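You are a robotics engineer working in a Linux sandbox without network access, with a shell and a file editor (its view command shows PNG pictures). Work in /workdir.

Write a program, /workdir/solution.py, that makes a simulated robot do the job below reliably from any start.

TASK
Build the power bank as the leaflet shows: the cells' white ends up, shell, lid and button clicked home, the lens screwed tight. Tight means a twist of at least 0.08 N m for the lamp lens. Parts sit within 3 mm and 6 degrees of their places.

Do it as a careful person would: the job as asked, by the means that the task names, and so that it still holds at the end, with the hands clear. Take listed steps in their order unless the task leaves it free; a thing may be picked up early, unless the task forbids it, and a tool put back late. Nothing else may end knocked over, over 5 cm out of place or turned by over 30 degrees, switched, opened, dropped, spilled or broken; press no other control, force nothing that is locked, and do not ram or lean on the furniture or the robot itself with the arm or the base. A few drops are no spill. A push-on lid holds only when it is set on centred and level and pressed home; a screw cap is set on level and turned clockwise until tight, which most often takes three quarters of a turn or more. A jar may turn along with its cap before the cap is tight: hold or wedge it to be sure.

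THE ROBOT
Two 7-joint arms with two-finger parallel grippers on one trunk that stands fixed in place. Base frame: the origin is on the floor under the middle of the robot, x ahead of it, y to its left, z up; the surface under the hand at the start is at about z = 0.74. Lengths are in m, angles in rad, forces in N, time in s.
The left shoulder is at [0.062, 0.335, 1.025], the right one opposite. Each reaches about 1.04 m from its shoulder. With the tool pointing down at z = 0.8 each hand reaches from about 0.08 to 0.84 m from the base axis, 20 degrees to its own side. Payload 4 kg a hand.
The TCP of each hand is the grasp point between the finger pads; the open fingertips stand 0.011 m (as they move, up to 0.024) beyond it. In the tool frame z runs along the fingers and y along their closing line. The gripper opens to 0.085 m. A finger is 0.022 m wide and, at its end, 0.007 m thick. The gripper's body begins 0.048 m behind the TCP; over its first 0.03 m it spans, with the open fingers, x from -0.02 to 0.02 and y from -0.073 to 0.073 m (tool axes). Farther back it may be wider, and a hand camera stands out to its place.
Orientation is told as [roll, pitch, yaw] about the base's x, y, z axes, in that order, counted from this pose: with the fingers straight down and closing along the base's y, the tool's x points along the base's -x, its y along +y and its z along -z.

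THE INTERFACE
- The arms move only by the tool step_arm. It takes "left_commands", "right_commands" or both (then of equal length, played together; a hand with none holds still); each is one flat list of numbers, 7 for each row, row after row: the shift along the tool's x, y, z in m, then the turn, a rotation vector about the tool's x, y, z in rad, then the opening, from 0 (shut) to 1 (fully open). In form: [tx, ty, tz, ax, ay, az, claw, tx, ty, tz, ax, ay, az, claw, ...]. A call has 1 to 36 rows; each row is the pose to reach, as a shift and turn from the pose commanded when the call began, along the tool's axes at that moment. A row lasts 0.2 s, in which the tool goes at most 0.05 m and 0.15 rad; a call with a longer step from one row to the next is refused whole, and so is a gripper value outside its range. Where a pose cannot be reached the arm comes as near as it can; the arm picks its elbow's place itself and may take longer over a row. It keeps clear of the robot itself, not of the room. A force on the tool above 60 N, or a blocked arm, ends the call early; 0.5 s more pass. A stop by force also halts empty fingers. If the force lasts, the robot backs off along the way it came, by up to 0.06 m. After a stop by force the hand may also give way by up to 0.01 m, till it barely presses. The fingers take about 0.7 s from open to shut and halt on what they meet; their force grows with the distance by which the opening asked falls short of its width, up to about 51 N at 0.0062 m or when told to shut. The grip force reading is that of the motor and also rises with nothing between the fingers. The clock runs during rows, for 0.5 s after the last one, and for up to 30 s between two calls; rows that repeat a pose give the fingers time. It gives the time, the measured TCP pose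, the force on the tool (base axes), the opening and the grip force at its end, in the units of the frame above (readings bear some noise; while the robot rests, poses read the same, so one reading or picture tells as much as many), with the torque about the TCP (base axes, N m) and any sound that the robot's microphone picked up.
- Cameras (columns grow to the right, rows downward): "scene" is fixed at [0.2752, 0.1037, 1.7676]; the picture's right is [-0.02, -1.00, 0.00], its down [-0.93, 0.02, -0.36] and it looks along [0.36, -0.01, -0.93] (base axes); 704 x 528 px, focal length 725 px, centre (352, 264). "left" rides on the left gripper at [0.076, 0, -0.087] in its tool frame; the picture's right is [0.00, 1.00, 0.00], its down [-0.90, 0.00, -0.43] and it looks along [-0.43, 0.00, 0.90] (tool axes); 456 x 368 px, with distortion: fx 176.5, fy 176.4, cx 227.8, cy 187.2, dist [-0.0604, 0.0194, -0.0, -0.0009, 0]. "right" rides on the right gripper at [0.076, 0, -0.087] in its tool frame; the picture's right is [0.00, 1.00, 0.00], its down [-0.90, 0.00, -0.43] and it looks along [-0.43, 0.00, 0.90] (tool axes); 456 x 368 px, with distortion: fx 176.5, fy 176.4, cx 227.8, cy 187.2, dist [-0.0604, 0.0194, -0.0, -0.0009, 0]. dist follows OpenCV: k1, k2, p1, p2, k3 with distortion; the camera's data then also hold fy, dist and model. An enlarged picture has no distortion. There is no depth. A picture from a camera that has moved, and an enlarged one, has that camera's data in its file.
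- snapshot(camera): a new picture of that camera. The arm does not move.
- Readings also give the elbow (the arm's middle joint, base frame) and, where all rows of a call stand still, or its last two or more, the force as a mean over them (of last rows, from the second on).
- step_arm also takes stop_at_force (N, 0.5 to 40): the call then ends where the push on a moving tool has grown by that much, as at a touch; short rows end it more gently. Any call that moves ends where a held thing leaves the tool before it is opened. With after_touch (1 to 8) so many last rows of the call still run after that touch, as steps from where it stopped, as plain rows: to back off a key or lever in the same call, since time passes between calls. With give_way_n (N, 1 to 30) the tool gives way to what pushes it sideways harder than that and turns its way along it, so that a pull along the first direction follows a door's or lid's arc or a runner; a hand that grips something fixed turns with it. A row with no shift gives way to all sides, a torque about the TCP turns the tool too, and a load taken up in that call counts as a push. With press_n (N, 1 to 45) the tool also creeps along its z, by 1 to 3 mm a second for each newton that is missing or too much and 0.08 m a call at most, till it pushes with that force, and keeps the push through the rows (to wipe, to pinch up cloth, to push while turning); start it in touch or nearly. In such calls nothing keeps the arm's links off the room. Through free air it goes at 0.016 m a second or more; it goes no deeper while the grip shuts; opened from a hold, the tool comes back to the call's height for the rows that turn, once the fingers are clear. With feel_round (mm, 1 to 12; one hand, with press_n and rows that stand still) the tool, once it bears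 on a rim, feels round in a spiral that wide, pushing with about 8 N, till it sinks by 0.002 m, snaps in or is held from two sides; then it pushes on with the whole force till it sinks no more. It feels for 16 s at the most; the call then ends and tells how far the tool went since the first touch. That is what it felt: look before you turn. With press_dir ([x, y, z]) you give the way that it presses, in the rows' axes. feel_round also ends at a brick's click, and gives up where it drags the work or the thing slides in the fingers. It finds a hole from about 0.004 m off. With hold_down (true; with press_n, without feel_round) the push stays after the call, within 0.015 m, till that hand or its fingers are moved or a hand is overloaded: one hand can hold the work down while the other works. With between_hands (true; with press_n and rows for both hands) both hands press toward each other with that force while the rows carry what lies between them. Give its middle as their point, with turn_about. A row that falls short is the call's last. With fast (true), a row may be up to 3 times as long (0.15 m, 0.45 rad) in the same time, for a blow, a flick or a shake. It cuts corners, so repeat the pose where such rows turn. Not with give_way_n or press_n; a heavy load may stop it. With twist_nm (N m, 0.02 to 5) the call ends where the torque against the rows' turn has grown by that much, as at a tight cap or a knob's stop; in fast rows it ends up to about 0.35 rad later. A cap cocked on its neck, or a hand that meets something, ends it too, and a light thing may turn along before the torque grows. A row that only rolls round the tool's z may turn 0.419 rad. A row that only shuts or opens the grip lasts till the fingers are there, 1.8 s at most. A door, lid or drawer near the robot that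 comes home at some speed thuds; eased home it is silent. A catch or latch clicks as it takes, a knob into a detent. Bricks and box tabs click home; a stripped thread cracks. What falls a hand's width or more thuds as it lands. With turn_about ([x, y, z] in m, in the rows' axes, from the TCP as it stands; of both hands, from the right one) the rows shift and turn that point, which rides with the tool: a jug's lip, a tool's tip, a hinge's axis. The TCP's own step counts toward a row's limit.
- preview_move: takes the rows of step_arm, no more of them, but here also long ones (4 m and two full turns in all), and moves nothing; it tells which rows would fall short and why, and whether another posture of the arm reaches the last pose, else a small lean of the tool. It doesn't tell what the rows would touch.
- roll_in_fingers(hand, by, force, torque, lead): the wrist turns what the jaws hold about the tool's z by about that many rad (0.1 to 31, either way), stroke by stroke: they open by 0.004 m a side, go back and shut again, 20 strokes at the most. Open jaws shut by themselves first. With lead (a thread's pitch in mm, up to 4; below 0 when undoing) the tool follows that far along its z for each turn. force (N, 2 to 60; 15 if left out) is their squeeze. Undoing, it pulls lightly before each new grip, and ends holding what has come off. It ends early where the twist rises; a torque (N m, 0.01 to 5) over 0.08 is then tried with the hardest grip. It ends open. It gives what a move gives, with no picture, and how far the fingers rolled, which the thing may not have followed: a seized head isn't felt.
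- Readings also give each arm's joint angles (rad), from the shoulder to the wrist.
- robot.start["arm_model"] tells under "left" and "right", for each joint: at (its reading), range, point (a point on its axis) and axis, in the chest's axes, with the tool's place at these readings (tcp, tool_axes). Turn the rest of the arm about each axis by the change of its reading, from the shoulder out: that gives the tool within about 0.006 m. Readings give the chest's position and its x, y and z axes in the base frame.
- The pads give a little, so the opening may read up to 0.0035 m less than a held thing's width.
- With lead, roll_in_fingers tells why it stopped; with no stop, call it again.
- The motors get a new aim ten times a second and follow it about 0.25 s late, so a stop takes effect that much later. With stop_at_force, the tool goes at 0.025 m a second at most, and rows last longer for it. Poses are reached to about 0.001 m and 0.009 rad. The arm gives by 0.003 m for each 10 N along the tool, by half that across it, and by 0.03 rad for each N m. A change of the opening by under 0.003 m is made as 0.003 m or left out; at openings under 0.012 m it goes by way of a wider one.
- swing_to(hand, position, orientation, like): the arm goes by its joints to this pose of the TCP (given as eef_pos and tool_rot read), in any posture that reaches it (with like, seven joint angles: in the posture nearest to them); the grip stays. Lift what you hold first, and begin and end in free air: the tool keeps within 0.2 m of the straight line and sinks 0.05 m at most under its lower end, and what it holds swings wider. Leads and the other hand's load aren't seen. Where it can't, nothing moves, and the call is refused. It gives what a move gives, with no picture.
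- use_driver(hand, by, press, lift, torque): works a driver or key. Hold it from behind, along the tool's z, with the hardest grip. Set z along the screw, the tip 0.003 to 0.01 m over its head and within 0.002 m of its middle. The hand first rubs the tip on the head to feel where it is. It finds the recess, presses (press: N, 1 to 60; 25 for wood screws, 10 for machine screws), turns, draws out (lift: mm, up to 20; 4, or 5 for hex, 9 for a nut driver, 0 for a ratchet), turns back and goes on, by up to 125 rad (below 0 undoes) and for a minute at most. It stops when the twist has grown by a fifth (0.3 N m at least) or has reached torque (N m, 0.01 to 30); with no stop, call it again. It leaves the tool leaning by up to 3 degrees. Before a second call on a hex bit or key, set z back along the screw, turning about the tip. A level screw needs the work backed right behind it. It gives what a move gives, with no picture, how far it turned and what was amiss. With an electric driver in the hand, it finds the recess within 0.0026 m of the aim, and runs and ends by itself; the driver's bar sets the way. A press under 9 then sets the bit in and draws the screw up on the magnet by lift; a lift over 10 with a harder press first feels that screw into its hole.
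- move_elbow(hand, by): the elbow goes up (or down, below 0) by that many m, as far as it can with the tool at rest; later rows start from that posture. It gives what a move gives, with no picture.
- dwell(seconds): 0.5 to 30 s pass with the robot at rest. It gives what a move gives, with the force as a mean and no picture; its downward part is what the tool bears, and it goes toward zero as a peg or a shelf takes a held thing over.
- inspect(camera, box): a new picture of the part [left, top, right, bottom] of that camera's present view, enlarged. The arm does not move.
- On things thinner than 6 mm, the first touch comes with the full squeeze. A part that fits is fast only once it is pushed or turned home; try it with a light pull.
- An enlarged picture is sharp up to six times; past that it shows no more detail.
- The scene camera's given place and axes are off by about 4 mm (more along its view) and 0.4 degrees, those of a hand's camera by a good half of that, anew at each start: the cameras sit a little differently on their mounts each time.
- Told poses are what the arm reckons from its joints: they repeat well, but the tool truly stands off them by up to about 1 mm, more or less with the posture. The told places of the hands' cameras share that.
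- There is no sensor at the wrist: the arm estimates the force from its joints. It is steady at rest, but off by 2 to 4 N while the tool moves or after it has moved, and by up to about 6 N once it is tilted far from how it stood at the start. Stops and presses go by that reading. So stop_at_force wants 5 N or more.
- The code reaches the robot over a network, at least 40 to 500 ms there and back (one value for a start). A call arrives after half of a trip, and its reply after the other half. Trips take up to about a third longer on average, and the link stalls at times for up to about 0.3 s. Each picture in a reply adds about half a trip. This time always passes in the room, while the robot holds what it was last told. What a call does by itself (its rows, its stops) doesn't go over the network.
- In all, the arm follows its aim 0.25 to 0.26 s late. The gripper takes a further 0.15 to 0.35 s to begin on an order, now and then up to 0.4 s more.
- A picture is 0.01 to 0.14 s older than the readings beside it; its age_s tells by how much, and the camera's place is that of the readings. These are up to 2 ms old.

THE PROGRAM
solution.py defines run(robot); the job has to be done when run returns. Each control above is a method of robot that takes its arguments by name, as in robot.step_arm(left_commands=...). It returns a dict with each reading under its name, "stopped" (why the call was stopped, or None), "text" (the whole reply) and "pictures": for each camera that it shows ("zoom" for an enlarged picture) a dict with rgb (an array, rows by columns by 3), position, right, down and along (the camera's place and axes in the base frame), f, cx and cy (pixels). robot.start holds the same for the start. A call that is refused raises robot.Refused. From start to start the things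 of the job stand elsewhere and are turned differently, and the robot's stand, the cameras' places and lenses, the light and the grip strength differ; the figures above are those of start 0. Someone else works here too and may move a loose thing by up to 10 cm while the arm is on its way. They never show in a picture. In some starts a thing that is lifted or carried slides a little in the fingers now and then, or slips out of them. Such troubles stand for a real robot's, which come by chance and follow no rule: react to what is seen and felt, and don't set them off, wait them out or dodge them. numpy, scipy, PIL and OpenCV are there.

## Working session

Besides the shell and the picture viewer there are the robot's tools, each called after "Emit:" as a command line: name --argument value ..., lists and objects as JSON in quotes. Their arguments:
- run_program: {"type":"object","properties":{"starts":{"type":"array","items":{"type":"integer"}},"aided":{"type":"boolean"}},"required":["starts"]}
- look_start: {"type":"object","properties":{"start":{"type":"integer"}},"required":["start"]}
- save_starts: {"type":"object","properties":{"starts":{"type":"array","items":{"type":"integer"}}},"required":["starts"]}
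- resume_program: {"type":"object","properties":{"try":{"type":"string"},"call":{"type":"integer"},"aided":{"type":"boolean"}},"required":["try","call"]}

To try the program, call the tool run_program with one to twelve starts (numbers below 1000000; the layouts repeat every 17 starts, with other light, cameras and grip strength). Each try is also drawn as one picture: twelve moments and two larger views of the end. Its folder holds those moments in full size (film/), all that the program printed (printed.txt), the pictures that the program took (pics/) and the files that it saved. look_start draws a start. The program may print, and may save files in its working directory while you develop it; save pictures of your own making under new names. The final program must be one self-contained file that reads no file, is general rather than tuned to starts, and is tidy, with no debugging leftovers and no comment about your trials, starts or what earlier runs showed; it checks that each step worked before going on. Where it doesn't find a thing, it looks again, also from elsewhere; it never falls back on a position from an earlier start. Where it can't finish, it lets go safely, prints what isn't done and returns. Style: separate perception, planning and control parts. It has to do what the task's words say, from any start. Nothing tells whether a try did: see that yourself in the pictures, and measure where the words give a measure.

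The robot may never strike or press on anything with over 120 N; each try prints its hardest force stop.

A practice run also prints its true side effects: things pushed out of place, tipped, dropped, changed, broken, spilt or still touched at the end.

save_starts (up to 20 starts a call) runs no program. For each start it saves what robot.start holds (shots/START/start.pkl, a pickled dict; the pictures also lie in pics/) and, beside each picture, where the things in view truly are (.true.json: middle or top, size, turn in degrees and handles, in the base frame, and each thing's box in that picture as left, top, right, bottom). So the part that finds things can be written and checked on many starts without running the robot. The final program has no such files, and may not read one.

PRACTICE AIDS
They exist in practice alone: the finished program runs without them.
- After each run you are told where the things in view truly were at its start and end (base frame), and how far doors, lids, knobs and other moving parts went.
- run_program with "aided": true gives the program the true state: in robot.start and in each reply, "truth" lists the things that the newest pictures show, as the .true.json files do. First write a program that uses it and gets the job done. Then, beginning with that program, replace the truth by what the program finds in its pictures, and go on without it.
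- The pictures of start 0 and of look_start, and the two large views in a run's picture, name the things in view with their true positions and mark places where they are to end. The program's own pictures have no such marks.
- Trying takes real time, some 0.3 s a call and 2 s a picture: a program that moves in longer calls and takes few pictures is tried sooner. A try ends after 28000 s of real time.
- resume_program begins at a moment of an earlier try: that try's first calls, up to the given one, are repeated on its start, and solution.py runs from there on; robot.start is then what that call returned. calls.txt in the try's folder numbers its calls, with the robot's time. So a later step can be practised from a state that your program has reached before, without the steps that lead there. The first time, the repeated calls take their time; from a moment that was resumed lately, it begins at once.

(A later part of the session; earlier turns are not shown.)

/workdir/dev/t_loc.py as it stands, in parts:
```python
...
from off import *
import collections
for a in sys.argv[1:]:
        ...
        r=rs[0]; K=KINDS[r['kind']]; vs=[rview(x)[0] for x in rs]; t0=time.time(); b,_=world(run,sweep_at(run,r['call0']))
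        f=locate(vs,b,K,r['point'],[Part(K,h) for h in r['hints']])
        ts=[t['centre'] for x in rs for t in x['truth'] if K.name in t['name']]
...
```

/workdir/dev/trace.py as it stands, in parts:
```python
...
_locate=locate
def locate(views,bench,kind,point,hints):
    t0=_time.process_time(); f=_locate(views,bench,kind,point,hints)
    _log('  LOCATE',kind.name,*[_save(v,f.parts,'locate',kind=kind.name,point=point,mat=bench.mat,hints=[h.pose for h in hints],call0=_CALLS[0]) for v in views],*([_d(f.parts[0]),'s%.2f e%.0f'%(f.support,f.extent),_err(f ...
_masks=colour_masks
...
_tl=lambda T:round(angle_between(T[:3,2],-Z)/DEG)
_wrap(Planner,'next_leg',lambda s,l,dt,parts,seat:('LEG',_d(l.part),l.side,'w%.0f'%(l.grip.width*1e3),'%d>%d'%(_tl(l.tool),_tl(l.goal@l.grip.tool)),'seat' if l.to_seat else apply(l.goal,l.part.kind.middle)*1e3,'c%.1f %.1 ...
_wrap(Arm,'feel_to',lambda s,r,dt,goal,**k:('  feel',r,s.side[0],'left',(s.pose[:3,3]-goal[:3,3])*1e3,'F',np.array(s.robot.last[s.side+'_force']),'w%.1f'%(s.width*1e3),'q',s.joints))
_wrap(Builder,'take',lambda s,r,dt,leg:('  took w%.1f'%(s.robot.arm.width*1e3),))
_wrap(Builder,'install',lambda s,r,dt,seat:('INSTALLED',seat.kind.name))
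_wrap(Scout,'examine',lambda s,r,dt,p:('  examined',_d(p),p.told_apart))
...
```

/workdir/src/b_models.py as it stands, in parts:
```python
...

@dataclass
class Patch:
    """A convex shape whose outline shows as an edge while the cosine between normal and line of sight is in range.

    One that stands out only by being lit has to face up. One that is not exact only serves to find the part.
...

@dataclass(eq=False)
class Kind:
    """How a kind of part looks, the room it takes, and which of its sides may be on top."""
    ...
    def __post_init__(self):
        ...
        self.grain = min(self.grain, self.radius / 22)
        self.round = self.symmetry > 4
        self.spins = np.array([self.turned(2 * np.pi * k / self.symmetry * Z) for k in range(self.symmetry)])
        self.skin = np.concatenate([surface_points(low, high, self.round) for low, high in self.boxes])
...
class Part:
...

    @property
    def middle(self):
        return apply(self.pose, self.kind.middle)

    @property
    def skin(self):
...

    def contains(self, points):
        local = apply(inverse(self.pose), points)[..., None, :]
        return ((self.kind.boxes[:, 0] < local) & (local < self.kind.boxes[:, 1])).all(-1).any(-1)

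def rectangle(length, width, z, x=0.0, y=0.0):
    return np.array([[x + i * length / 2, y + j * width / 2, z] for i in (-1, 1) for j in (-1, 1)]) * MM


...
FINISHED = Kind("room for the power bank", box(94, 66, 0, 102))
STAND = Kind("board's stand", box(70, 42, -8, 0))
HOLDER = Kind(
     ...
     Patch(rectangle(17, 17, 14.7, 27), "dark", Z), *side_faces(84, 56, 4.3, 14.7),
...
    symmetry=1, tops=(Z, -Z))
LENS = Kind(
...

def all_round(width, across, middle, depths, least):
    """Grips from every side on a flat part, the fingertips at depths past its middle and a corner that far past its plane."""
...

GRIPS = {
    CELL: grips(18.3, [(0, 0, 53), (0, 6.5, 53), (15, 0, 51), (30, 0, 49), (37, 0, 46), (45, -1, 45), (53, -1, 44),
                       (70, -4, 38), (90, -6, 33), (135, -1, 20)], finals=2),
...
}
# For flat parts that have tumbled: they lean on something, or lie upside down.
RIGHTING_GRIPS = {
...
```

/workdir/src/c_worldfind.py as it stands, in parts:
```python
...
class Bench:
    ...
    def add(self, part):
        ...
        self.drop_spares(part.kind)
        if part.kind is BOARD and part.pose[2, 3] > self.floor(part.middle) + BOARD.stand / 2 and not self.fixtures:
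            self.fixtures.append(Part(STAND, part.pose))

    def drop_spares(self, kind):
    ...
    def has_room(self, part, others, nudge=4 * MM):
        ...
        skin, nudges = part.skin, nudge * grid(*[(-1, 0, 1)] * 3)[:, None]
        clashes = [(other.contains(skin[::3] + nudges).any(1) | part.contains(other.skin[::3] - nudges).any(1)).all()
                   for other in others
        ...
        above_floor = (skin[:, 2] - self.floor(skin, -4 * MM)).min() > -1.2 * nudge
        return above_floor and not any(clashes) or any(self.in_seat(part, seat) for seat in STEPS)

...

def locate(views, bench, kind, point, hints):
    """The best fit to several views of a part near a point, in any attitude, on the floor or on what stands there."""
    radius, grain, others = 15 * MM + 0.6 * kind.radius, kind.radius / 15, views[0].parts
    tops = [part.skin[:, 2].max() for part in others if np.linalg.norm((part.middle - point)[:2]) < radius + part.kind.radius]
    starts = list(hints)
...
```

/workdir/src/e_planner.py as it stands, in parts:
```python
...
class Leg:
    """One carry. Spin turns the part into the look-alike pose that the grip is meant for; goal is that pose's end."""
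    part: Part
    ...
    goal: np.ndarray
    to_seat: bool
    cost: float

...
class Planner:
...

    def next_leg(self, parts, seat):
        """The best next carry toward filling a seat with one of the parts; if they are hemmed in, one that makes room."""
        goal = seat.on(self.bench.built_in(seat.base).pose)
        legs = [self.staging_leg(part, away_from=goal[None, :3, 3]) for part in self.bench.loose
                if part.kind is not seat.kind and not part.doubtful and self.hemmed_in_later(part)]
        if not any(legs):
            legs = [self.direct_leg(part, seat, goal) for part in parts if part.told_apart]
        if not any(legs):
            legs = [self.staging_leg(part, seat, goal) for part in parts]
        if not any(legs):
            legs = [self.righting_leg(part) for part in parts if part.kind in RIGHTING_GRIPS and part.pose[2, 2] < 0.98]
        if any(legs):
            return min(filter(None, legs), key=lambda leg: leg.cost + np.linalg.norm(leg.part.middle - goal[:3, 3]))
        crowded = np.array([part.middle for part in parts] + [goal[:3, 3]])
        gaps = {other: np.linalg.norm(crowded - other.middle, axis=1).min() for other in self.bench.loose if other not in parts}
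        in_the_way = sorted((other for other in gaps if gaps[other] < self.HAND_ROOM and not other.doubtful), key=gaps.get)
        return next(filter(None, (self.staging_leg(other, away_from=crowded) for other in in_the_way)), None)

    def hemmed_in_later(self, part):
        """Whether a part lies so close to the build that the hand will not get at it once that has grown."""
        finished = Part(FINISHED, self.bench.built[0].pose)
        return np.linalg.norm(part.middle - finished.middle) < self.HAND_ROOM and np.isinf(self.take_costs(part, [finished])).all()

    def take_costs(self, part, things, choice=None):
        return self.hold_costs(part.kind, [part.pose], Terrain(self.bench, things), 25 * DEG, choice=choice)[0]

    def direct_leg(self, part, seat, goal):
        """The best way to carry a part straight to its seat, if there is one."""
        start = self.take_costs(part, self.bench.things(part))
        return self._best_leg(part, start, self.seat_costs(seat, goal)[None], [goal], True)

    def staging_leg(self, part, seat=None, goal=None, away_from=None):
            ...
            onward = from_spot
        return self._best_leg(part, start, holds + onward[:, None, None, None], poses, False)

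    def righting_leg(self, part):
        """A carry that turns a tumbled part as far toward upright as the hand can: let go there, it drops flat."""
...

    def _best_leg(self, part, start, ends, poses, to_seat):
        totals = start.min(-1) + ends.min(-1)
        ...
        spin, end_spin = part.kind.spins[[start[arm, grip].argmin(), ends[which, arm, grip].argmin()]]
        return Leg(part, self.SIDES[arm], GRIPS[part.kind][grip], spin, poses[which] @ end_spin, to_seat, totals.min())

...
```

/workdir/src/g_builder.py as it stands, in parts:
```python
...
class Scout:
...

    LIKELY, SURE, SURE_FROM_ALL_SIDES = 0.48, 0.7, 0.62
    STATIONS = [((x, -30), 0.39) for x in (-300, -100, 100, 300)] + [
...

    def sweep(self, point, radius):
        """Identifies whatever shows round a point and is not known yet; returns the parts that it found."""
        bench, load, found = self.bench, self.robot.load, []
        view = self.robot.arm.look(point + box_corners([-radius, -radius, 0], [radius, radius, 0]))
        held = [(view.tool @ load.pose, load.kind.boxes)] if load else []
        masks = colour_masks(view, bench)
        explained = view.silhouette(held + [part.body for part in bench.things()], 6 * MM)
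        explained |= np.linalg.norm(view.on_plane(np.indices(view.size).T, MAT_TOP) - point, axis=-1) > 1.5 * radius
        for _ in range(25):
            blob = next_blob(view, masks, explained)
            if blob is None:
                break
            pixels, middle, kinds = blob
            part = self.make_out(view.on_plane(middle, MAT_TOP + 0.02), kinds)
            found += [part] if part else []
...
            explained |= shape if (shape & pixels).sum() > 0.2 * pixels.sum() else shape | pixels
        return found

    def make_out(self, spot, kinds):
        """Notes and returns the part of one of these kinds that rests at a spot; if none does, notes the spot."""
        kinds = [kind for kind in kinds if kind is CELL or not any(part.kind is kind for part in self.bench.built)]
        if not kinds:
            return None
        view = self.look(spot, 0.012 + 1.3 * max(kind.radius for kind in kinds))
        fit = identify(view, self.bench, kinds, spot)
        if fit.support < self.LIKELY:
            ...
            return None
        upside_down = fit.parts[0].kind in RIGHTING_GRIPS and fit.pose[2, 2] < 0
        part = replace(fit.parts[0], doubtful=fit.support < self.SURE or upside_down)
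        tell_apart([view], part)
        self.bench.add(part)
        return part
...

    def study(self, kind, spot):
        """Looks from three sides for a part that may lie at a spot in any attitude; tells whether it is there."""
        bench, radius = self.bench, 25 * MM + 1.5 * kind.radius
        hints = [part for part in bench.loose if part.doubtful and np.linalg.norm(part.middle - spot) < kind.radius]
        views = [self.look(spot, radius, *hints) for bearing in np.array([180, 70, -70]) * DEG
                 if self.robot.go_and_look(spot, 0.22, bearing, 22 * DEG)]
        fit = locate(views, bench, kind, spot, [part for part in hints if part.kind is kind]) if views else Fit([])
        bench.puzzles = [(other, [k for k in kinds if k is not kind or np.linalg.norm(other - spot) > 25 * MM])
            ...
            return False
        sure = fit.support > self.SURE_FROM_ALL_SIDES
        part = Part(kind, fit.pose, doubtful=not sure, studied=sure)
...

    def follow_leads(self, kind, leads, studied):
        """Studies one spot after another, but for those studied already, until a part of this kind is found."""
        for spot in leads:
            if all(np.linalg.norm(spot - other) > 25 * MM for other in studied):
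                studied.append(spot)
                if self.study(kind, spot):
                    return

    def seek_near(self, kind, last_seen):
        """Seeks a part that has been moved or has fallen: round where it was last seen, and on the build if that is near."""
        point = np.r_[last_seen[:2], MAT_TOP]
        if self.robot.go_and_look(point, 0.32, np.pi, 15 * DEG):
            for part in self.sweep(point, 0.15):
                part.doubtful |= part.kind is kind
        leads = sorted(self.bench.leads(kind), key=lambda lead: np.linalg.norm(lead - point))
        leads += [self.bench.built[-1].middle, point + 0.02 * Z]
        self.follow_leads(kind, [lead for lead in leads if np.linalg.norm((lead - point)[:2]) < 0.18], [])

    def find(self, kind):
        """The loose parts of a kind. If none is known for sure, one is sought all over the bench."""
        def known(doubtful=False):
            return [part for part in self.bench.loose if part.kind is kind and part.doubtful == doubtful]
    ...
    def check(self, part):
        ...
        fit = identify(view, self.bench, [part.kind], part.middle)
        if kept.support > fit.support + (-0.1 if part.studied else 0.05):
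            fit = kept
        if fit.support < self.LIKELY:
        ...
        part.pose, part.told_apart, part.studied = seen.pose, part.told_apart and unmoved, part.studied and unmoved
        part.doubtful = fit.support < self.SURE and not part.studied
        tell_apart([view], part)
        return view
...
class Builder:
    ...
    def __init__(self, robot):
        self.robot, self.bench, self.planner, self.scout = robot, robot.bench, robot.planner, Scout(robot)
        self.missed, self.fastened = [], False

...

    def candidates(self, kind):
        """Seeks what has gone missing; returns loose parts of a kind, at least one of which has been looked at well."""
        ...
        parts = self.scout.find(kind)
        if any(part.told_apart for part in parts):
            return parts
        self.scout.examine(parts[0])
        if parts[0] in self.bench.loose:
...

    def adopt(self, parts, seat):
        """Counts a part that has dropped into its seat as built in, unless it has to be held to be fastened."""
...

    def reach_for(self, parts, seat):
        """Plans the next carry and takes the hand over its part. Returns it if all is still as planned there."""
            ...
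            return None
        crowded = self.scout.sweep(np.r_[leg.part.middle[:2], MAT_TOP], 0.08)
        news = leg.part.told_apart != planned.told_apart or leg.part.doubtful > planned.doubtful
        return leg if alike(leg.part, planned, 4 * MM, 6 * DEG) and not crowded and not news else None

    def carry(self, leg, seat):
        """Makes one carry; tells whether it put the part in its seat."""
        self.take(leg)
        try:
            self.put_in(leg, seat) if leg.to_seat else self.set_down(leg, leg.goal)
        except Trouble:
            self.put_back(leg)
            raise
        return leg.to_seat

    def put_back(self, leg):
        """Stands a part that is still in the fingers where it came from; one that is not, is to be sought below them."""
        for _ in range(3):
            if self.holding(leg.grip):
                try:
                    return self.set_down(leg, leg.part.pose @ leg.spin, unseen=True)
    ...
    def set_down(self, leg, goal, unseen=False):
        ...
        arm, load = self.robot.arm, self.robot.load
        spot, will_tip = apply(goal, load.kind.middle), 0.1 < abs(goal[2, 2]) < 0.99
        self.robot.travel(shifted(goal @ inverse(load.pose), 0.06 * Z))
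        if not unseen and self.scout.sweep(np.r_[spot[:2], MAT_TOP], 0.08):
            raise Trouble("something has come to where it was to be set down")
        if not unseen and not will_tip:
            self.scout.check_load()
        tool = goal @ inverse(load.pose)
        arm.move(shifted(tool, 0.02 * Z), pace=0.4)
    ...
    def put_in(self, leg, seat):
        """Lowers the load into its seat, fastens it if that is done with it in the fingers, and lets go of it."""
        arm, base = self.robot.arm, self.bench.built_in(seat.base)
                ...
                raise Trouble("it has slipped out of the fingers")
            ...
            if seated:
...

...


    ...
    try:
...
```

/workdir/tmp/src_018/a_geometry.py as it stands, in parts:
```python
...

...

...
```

```bash
cd /workdir/tmp && cat > e1.py <<'EOF'
from ed import Ed
with Ed('src/a_geometry.py') as e:
    e.rep('import itertools\n','import functools\nimport itertools\nfrom collections import Counter\n')
    e.rep('''def tilt_and_roll(''','''def inside(body, points):
    """Which points are in a body: a pose, and boxes along its axes."""
    pose, boxes = body
    local = apply(inverse(pose), points)[..., None, :]
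    return ((boxes[:, 0] < local) & (local < boxes[:, 1])).all(-1).any(-1)


def tilt_and_roll(''')
with Ed('src/b_models.py') as e:
    e.cut('''
    def contains(self''','''

def rectangle''','''
    @property
    def upside_down(self):
        return self.kind.flat and self.pose[2, 2] < 0
''')
    e.rep('''        self.round = self.symmetry > 4
''','''        self.round, self.flat = self.symmetry > 4, not any(top[0] for top in self.tops)
''')
    e.rep('''box(70, 42, -8, 0))''','''np.r_[box(10, 32, -8, 0, -17), box(10, 32, -8, 0, 17)])''')
    e.rep('''     Patch(rectangle(78.6, 50.6, 0.5), "any", -Z, (0.5, 1)), Patch(rectangle(75, 47, 0.5), "any", -Z, (0.5, 1))],
''','''     *(Patch(rectangle(*size), "any", -Z, (0.5, 1)) for size in ((84, 56, 4.3), (78.6, 50.6, 0.5), (75, 47, 0.5)))],
''')
    e.cut('def all_round(','GRIPS = {\n    CELL','')
    e.cut('# For flat parts that have tumbled','\n\n@dataclass\nclass Seat','''
# Where else a part can be held if need be: boxes within it, and the axes that the fingers may close along.
HANDLES = {
    CELL: [(box(4, 18.3, 1, 64), [Y]), (box(12, 12, 0, 65), [Z])],
    COVER: [(COVER.boxes[:1], [X, Y, Z])],
    BOARD: [(BOARD.boxes[:1], [X, Y, Z]), (BOARD.boxes[1:], [X, Y])],
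    SHELL: [(box(84, 56, 0, 74), [Y]), (SHELL.boxes[:1], [Y, Z]), (SHELL.boxes[2:3], [X, Z])],
    LID: [(LID.boxes[1:2], [Y]), (box(84, 56, 0, 14.7), [Z])],
    LENS: [(box(4, 27.6, 1, 13), [Y])],
    BUTTON: [(box(12, 14, 1, 14), [Y]), (box(12, 12, 0, 15), [Z])],
}


def grips_round(low, high, across):
    """Grips from every side on a box, at several places along it and biting more or less deep."""
    points, width = surface_points(low, high, spacing=2 * MM), (high - low) @ across
    for lean in np.arange(0, 360, 15) * DEG:
        top = turn(lean * across) @ np.roll(across, 1)
        side = np.cross(across, top)
        asides = points @ side
        for aside in np.linspace(asides.min(), asides.max(), 2 * int(np.ptp(asides) / (40 * MM)) + 3)[1:-1]:
            edge = (points @ top)[np.abs(asides - aside) < 6 * MM].max()
            origin = (aside * side + edge * top + (low + high) / 2 * across) / MM
            for bite, cost in ((4, 1.0), (8, 0.3), (16, 0.0)):
                yield from grips(width / MM, [(0, 0, -bite)], 0, across, top, origin, cost + (width < 3 * MM))


@functools.lru_cache(None)
def odd_grips(kind):
    """All grips on a kind's handles in which the hand is clear of the rest of the part."""
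    return [grip for (handle,), axes in HANDLES[kind] for across in axes for grip in grips_round(*handle, across)
            for hand in [np.r_[finger_boxes(grip.opening), finger_boxes(grip.width + MM), PALM_BOXES]]
            if not inside((grip.tool, hand), kind.skin[::2]).any()]
''')
    e.rep('''@dataclass
class Seat:''','''@dataclass(eq=False)
class Seat:''')
with Ed('src/c_worldfind.py') as e:
    e.rep('''        if part.kind is BOARD and part.pose[2, 3] > self.floor(part.middle) + BOARD.stand / 2 and not self.fixtures:
            self.fixtures.append(Part(STAND, part.pose))
''','''        on_stand = part.pose[2, 2] > 0.99 and abs(part.pose[2, 3] - MAT_TOP - BOARD.stand) < 4 * MM
        if part.kind is BOARD and on_stand and not part.doubtful and not self.fixtures:
            self.fixtures.append(Part(STAND, part.pose))
''')
    e.cut('        clashes = [','        return above_floor','''        near = [other for other in others if not other.doubtful and other.kind is not STAND
                and np.linalg.norm(other.middle - part.middle) < other.kind.radius + part.kind.radius]
        clashes = [(inside(other.body, skin[::3] + nudges).any(1) | inside(part.body, other.skin[::3] - nudges).any(1)).all()
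                   for other in near]
        above_floor = (skin[:, 2] - self.floor(skin, -4 * MM)).min() > -4 * MM - nudge
''')
    e.rep('''def locate(views, bench, kind, point, hints):
    """The best fit to several views of a part near a point, in any attitude, on the floor or on what stands there."""
    radius, grain, others = 15 * MM + 0.6 * kind.radius, kind.radius / 15, views[0].parts
''','''def locate(views, bench, kind, point, radius, hints):
    """The best fit to several views of a part within a radius of a point, in any attitude, on the floor or on what is there."""
    grain, others = kind.radius / 15, views[0].parts
''')
with Ed('src/e_planner.py') as e:
    e.rep('''    """One carry. Spin turns the part into the look-alike pose that the grip is meant for; goal is that pose's end."""''',
          '''    """One carry, which ends by "seating", "standing" or "tipping" the part.

    Spin turns the part into the look-alike pose that the grip is meant for; goal is where that pose is taken.
    """''')
    e.rep('    to_seat: bool\n','    ending: str\n')
    e.cut('    def next_leg(','    def hemmed_in_later','''    def next_leg(self, parts, seat):
        """The best next carry toward filling a seat with one of the parts, if there is any."""
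        goal = seat.on(self.bench.built_in(seat.base).pose)
        for legs in self.options(parts, seat, goal):
            if any(legs):
                return min(filter(None, legs), key=lambda leg: leg.cost + np.linalg.norm(leg.part.middle - goal[:3, 3]))
        return None

    def options(self, parts, seat, goal):
        """Lists of carries, from the most to the least wanted."""
        bench, crowded = self.bench, np.array([goal[:3, 3]] + [part.middle for part in parts])
        others = [part for part in bench.loose if part.kind is not seat.kind and not part.doubtful]
        yield [self.staging_leg(other, away_from=crowded[:1]) for other in others if self.hemmed_in_later(other)]
        yield [self.direct_leg(part, seat, goal) for part in parts if part.told_apart]
        yield [self.staging_leg(part, seat, goal) for part in parts]
        yield [self.rescue_leg(part) for part in parts if np.isinf(self.take_costs(part, bench.built + bench.fixtures)).all()]
        gaps = {other: np.linalg.norm(crowded - other.middle, axis=1).min() for other in bench.loose if not other.doubtful}
        for other in sorted(set(gaps) - set(parts), key=gaps.get):
            if gaps[other] < self.HAND_ROOM:
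                yield [self.staging_leg(other, away_from=crowded)]
        yield [self.rescue_leg(part) for part in parts]

    def is_clear(self, leg, pose):
        """Whether the hand can still get at a carry's part in this pose, with what is now known of the bench."""
        terrain = Terrain(self.bench, self.bench.things(leg.part))
        return np.isfinite(self.crowding(terrain, (pose @ leg.grip.tool)[None], leg.grip)[0])

''')
    e.rep('''    def take_costs(self, part, things, choice=None):
        return self.hold_costs(part.kind, [part.pose], Terrain(self.bench, things), 25 * DEG, choice=choice)[0]
''','''    def take_costs(self, part, things, askew=25 * DEG, choice=None):
        return self.hold_costs(part.kind, [part.pose], Terrain(self.bench, things), askew, choice=choice)[0]
''')
    e.rep('[goal], True)','[goal], "seating")')
    e.rep('poses, False)\n\n    def righting_leg','poses, "standing")\n\n    def righting_leg')
    e.cut('    def righting_leg(','    def _best_leg','''    def rescue_leg(self, part):
        """A carry by any grip that brings a part into the open. A flat part is turned as far toward upright as the hand can."""
        kind, choice = part.kind, odd_grips(part.kind)
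        start = self.take_costs(part, self.bench.things(part), 50 * DEG, choice)
        terrain = Terrain(self.bench, [*self.bench.things(part), Part(FINISHED, self.bench.built[0].pose)])
        spots = self.free_spots(terrain, kind.radius)
        cramped = sum(terrain.under(spots, room) > MAT_TOP + 0.03 for room in (0.08, 0.11, 0.14)) + (spots[:, 2] < MAT_TOP)
        options = []
        for arm, index in np.argwhere(np.isfinite(start.min(-1))):
            spin, grip = kind.spins[start[arm, index].argmin()], choice[index]
            turns = [self.righted(grip, most * DEG) for most in (58, 47, 36)] if kind.flat else [(part.pose @ spin)[:3, :3]]
            options += [(start[arm, index].min() + 4 * kind.flat * angle_between(rotation[:, 2], Z), arm, grip, spin, rotation)
                        for rotation in turns]
        for cost, arm, grip, spin, rotation in sorted(options, key=lambda option: option[0])[:60]:
            held = self.grounded(kind, grip, rotation)
            poses = np.reshape([make_pose(spot, turn(yaw * Z)) @ held for spot in spots for yaw in self.YAWS], (-1, 4, 4))
            ends = self.hold_costs(kind, poses, terrain, 60 * DEG, choice=[grip])[:, arm, 0, 0]
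            ends += np.linalg.norm(poses[:, :3, 3] - part.middle, axis=1) + np.repeat(cramped, len(self.YAWS))
            if np.isfinite(ends).any():
                return Leg(part, self.SIDES[arm], grip, spin, poses[ends.argmin()], "tipping", cost)
        return None

    @staticmethod
    def righted(grip, most_tilt):
        """The most upright attitude of a part in a hand that tilts no more than that."""
        back = -grip.tool[:3, 2]
        way = turn_vector(turn_onto(back, Z))
        return turn_onto(turn(way * min(1, most_tilt / (np.linalg.norm(way) + 1e-9))) @ back, Z)

    @staticmethod
    def grounded(kind, grip, rotation):
        """The pose over the origin in which a held part of this attitude, or else the hand, comes to the floor."""
        held = make_pose(rotation=rotation)
        fingers = apply(held @ grip.tool, np.r_[finger_cloud(grip.width), finger_cloud(grip.opening)])
        lowest = min(apply(held, kind.skin)[:, 2].min(), fingers[:, 2].min() - 1.5 * MM)
        return shifted(held, -apply(held, kind.middle) * [1, 1, 0] - lowest * Z)

''')
    e.rep('poses, to_seat):','poses, ending):')
    e.rep('@ end_spin, to_seat,','@ end_spin, ending,')
with Ed('src/g_builder.py') as e:
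    e.rep('LIKELY, SURE, SURE_FROM_ALL_SIDES = 0.48, 0.7, 0.62','LIKELY, SURE, AMPLE_EVIDENCE = 0.48, 0.7, 6.0')
    e.cut('    def sweep(self, point, radius):','    def make_out','''    def sweep(self, point, radius):
        """Identifies whatever shows round a point and is not known yet; returns the parts that it found."""
        bench, load, found, checked = self.bench, self.robot.load, [], []
        view = self.robot.arm.look(point + box_corners([-radius, -radius, 0], [radius, radius, 0]))
        held = [(view.tool @ load.pose, load.kind.boxes)] if load else []
        masks = colour_masks(view, bench)
        dealt_with = np.linalg.norm(view.on_plane(np.indices(view.size).T, MAT_TOP) - point, axis=-1) > 1.5 * radius
        for _ in range(25):
            blob = next_blob(view, masks, dealt_with | view.silhouette(held + [part.body for part in bench.things()], 6 * MM))
            if blob is None:
                break
            pixels, middle, kinds = blob
            spot = view.on_plane(middle, MAT_TOP + 0.02)
            suspects = [part for part in bench.loose if part.kind is kinds[0] and part not in checked + found
                        and not part.studied and np.linalg.norm(part.middle - spot) < part.kind.radius + 0.02]
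            if suspects:
                checked.append(suspects[0])
                self.check(suspects[0])
                continue
            part = self.make_out(spot, kinds)
            found += [part] if part else []
            shape = view.silhouette([part.body] if part else [], 6 * MM)
            dealt_with |= shape if (shape & pixels).sum() > 0.2 * pixels.sum() else shape | pixels
        return found

''')
    e.cut('        upside_down = fit.parts','        tell_apart([view], part)\n        self.bench.add','''        part = replace(fit.parts[0], doubtful=fit.support < self.SURE or fit.parts[0].upside_down)
''')
    e.rep('''    def study(self, kind, spot):
        """Looks from three sides for a part that may lie at a spot in any attitude; tells whether it is there."""
        bench, radius = self.bench, 25 * MM + 1.5 * kind.radius
''','''    def study(self, kind, spot, spread=15 * MM):
        """Looks from three sides for a part that may lie about a spot in any attitude; tells whether it is there."""
        bench, radius = self.bench, spread + 0.6 * kind.radius
''')
    e.rep('self.look(spot, radius, *hints)','self.look(spot, radius + kind.radius + 6 * MM, *hints)')
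    e.rep('locate(views, bench, kind, spot, [part','locate(views, bench, kind, spot, radius, [part')
    e.rep('sure = fit.support > self.SURE_FROM_ALL_SIDES','sure = fit.support > 0.56 and fit.evidence > self.AMPLE_EVIDENCE * len(views)')
    e.cut('    def follow_leads(','    def find(self','''    def follow_leads(self, kind, leads, studied):
        """Studies one spot after another, but for those studied already; tells whether a part of this kind turned up."""
        for spot in leads:
            if all(np.linalg.norm(spot - other) > 25 * MM for other in studied):
                studied.append(spot)
                if self.study(kind, spot):
                    return True
        return False

    def seek_near(self, kind, last_seen):
        """Seeks a part that has been moved or has fallen: round where it was last seen, and round the build if that is near."""
        point, build = np.r_[last_seen[:2], MAT_TOP], self.bench.built[-1].middle
        if self.robot.go_and_look(point, 0.32, np.pi, 15 * DEG):
            for part in self.sweep(point, 0.15):
                part.doubtful |= part.kind is kind
        leads = sorted(self.bench.leads(kind), key=lambda lead: np.linalg.norm(lead - point))
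        if not self.follow_leads(kind, [lead for lead in leads if np.linalg.norm(lead - point) < 0.2], []):
            if not self.study(kind, point + 0.02 * Z, 40 * MM) and np.linalg.norm((build - point)[:2]) < 0.18:
                self.study(kind, (build + self.bench.built[0].middle) / 2, 65 * MM)

''')
    e.rep('''        if kept.support > fit.support + (-0.1 if part.studied else 0.05):
''','''        if kept.support > fit.support + (-0.1 if part.studied or kept.support > self.SURE else 0.05):
''')
    e.rep('''        part.doubtful = fit.support < self.SURE and not part.studied
''','''        part.doubtful = (fit.support < self.SURE or part.upside_down) and not part.studied
''')
    e.cut('        self.missed, self.fastened = [], False','    def candidates','''        self.missed, self.to_press = [], False

    def steps_left(self):
        return STEPS[max(len(self.bench.built) - 1 - self.to_press, 0):]

    def build(self):
        self.scout.survey()
        tries = Counter()
        while self.steps_left():
            seat = self.steps_left()[0]
            tries[seat] += 1
            if tries[seat] > self.TRIES:
                raise Failure(f"the {seat.kind.name} could not be built in")
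            try:
                self.advance(seat)
            except Trouble as trouble:
                print(f"{seat.kind.name}: {trouble}")
                self.let_go(self.robot.arm.width + 8 * MM)

    def advance(self, seat):
        """Does the next thing toward filling a seat: one carry, or the press that fastens the part there."""
        if self.to_press:
            return self.press_home(self.bench.built[-1], seat.press_gap)
        parts = self.candidates(seat.kind)
        for part in parts:
            if part.told_apart and seat.fastening in (None, "press") and self.bench.in_seat(part, seat):
                self.bench.loose.remove(part)
                return self.note_built(seat, fastened=False)
        leg = self.reach_for(parts, seat) if parts else None
        if leg:
            self.carry(leg, seat)

    def note_built(self, seat, fastened):
        """Counts a part as built in; one that is not fastened has to be seen in its place for that."""
        self.bench.built.append(Part(seat.kind, seat.on(self.bench.built_in(seat.base).pose)))
        if not fastened and not self.scout.confirm(self.bench.built[-1]):
            self.write_off(self.bench.built[-1])
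            raise Trouble("it does not show in its place")
        self.bench.drop_spares(seat.kind)
        self.to_press = seat.fastening == "press" and not fastened

    def write_off(self, part):
        """Takes a part, and those after it, off the list of what is built in, to be sought where they were."""
        while part in self.bench.built:
            lost = self.bench.built.pop()
            self.missed.insert(0, (lost.kind, lost.middle))
        self.to_press = False

''')
    e.rep('''        if any(part.told_apart for part in parts):
            return parts
''','''        if any(part.told_apart or part.upside_down for part in parts):
            return parts
''')
    e.cut('    def adopt(self','    def reach_for','')
    e.cut('        crowded = self.scout.sweep(','    def put_back','''        self.scout.sweep(np.r_[leg.part.middle[:2], MAT_TOP], 0.08)
        news = leg.part not in self.bench.loose or leg.part.told_apart != planned.told_apart or leg.part.doubtful > planned.doubtful
        as_planned = alike(leg.part, planned, 4 * MM, 6 * DEG) and self.planner.is_clear(leg, leg.part.pose @ leg.spin)
        return leg if as_planned and not news else None

    def carry(self, leg, seat):
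        self.take(leg)
        try:
            if leg.ending != "seating":
                return self.set_down(leg, leg.goal)
            fastened = self.put_in(leg, seat)
        except Trouble:
            self.put_back(leg)
            if leg.ending == "seating" and seat.base is COVER and not self.scout.confirm(self.bench.built_in(COVER)):
                self.write_off(self.bench.built_in(COVER))
            raise
        self.note_built(seat, fastened)

''')
    e.rep('''        spot, will_tip = apply(goal, load.kind.middle), 0.1 < abs(goal[2, 2]) < 0.99
        self.robot.travel(shifted(goal @ inverse(load.pose), 0.06 * Z))
        if not unseen and self.scout.sweep(np.r_[spot[:2], MAT_TOP], 0.08):
            raise Trouble("something has come to where it was to be set down")
        if not unseen and not will_tip:
            self.scout.check_load()
''','''        spot, will_tip = apply(goal, load.kind.middle), leg.ending == "tipping" or 0.1 < abs(goal[2, 2]) < 0.99
        self.robot.travel(shifted(goal @ inverse(load.pose), 0.06 * Z))
        if not unseen:
            self.scout.sweep(np.r_[spot[:2], MAT_TOP], 0.08)
            if not self.planner.is_clear(leg, goal) or not self.bench.has_room(replace(load, pose=goal), self.bench.loose, 0):
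                raise Trouble("something has come to where it was to be set down")
            if not will_tip:
                self.scout.check_load()
''')
    e.rep('''        """Lowers the load into its seat, fastens it if that is done with it in the fingers, and lets go of it."""''','''        """Lowers the load into its seat and lets go of it; tells whether it was fastened there while still held."""''')
    e.cut('            self.fastened = arm.snaps > snaps\n','            if seated:\n                break','''            fastened = arm.snaps > snaps
            if seated and seat.fastening == "push":
                seated = fastened = fastened or arm.press_until_click()
            elif seated and seat.fastening == "screw":
                seated = fastened = self.screw_tight(goal, leg.grip)
''')
    e.cut('        self.bench.built.append(Part(seat.kind, seat.on(base.pose)))\n        if not self.fastened','\n    def line_up','        return fastened\n')
    e.rep('''            if clicked:
                return
        raise Failure(f"the {part.kind.name} did not click home")
''','''            if clicked:
                self.to_press = False
                return
        self.write_off(part)
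        raise Trouble("it did not click home")
''')
    e.cut('def run(robot):','    try:\n        robot.park()','''def run(robot):
    robot, builder = Robot(robot), None
    try:
        robot.set_up()
        builder = Builder(robot)
        builder.build()
    except (Trouble, Failure) as reason:
        steps = builder.steps_left() if builder else STEPS
        print(f"Stopped: {reason}. Not done: {', '.join(seat.kind.name for seat in steps)}.")
''')
EOF
python3 e1.py; cd ..; python3 - <<'EOF'
s=open('dev/trace.py').read()
s=s.replace("def locate(views,bench,kind,point,hints):","def locate(views,bench,kind,point,radius,hints):").replace("_locate(views,bench,kind,point,hints)","_locate(views,bench,kind,point,radius,hints)").replace("call0=_CALLS[0])","call0=_CALLS[0],radius=radius)")
s=s.replace("'seat' if l.to_seat else apply(l.goal,l.part.kind.middle)*1e3","l.ending,apply(l.goal,l.part.kind.middle)*1e3 if l.ending!='seating' else ''")
s=s.replace("_wrap(Builder,'install',lambda s,r,dt,seat:('INSTALLED',seat.kind.name))","_wrap(Builder,'note_built',lambda s,r,dt,seat,*a,**k:('INSTALLED',seat.kind.name))")
open('dev/trace.py','w').write(s)
s=open('dev/t_loc.py').read().replace("r['point'],[Part","r['point'],r.get('radius',float(os.environ.get('SPREAD',15))*MM+.6*K.radius),[Part").replace("import collections","import collections,os")
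open('dev/t_loc.py','w').write(s)
EOF
python3 build.py; cat > dev/t_mc.py <<'EOF'
# Monte Carlo: is there a leg for a part dropped anywhere near the build or leaflet?  t_mc.py seed n kinds
import sys; sys.path.insert(0,'/workdir/dev')
from off import *
rng=np.random.default_rng(int(sys.argv[1])); N=int(sys.argv[2])
def scene(layout,step):
    s=pickle.load(open('/workdir/shots/%d/start.pkl'%layout,'rb')); import json
    T=sum((json.load(open(f)) if isinstance(json.load(open(f)),list) else [] for f in glob.glob('/workdir/shots/%d/pics/*.true.json'%layout)),[])
    h=[t for t in T if 'holder' in t['name']][0]['centre']; mat=make_pose([h[0]+.015,h[1],MAT_TOP],turn(-90*DEG*Z)); b=Bench(mat)
    b.built.append(Part(HOLDER,make_pose([h[0],h[1],MAT_TOP],mat[:3,:3])))
    for seat in STEPS[:step]: b.built.append(Part(seat.kind,seat.on(b.built_in(seat.base).pose)))
    chest=make_pose(s["chest position"],np.transpose(s["chest axes"]))
    return b,Planner(b,{sd:Kinematics(s['arm_model'][sd],chest) for sd in Planner.SIDES})
def sample(b,k):
    while True:
        top=k.tops[rng.integers(len(k.tops))] if k is not LENS else [Z,-Z,X][rng.integers(3)]
        near=rng.random()<.6
        xy=apply(b.built[0].pose,[*rng.uniform(-1,1,2)*([.05,.036]+k.radius*1.1),0]) if near else apply(b.mat,[rng.uniform(-.33,.33),rng.uniform(.09,.165),0])
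        xy[2]=b.floor(xy); p=Part(k,k.resting(top,rng.uniform(0,7),xy),True)
        sk=p.skin; p.pose=shifted(p.pose,-(sk[:,2]-b.floor(sk)).min()*Z); sk=p.skin
        if any(inside(o.body,sk).any() or inside(p.body,o.skin).any() for o in b.built) or inside(b.leaflet,sk).any(): continue
        if not k.flat and rng.random()<.5: p.pose=p.pose@k.turned(k.twins[0])
        return p,near
if __name__=='__main__':
  for name in sys.argv[3:]:
    k=KINDS[name]; step=max(i for i,s in enumerate(STEPS) if s.kind is k); t0=time.time(); print(name,len(odd_grips(k)),'grips %.1fs'%(time.time()-t0)); C=Counter()
    for i in range(N):
        lay=rng.integers(17); b,P=scene(lay,step); p,near=sample(b,k); b.loose=[p]
        l=P.next_leg([p],STEPS[step]); C['build' if near else 'leaflet',l.ending if l else 'NONE']+=1
        if not l: loc=inverse(b.built[0].pose)@p.pose; print('  none: layout',lay,(apply(loc,k.middle)*1e3).round(),'z',loc[:3,2].round(1),'x',loc[:3,0].round(1))
    print(' ',sorted(C.items()),'%.0fs'%(time.time()-t0),flush=True)
EOF
python3 -c "
import json,glob
f=glob.glob('shots/3/pics/*.true.json')[0]; print(str(json.load(open(f)))[:300])"
```

```text
2038 lines
{'time_s': 0.0, 'things': [{'name': 'lithium cell', 'centre': [0.463, 0.356, 0.778], 'size': [0.018, 0.018, 0.065], 'yaw': -161.0, 'tilt': 0, 'foot_top_z': [0.746, 0.811], 'box': [206, 301, 225, 322]}, {'name': 'lithium cell', 'centre': [0.53, 0.448, 0.778], 'size': [0.018, 0.018, 0.065], 'yaw': -13
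```

```bash
cd /workdir && ls && wc -l src/*.py dev/*.py && cat build.py
```

```text
build.py
dev
lib.py
pics
runs
shots
solution.py
src
start0
tmp
trace.txt
   119 src/a_geometry.py
   351 src/b_models.py
   328 src/c_vision.py
   254 src/c_worldfind.py
    55 src/d_kinematics.py
   284 src/e_planner.py
   131 src/f_arm.py
   502 src/g_builder.py
     6 dev/calls.py
    33 dev/d1.py
    31 dev/d2.py
    29 dev/d3.py
    18 dev/d4.py
    18 dev/d5.py
    47 dev/dims.py
    36 dev/drop.py
    24 dev/e1.py
    71 dev/explore1.py
    38 dev/explore2.py
    23 dev/flip.py
    22 dev/m1.py
    16 dev/m2.py
    17 dev/m3.py
    16 dev/m4.py
    42 dev/mech.py
    59 dev/off.py
    71 dev/old_kinematics.py
    37 dev/old_models.py
    65 dev/old_vision.py
    45 dev/q.py
    51 dev/quick.py
    38 dev/s1.py
     6 dev/show.py
    15 dev/t1.py
    36 dev/t_blob.py
    15 dev/t_cal.py
    20 dev/t_cal2.py
    42 dev/t_dims.py
    26 dev/t_find.py
    24 dev/t_id.py
    15 dev/t_l.py
    14 dev/t_loc.py
    16 dev/t_mat.py
    30 dev/t_mc.py
    37 dev/t_plan.py
    23 dev/t_reg.py
    11 dev/t_right.py
    15 dev/t_show.py
    84 dev/trace.py
  3306 total
import sys,glob
parts=[open(f).read().strip('\n') for f in sorted(glob.glob('/workdir/src/*.py'))]
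parts+=[open(f).read().strip('\n') for f in sys.argv[1:]]
text='\n\n\n'.join(parts)+'\n'
compile(text,'solution.py','exec')
open('/workdir/solution.py','w').write(text)
open('/workdir/lib.py','w').write(text)
print(len(text.splitlines()),'lines')
```

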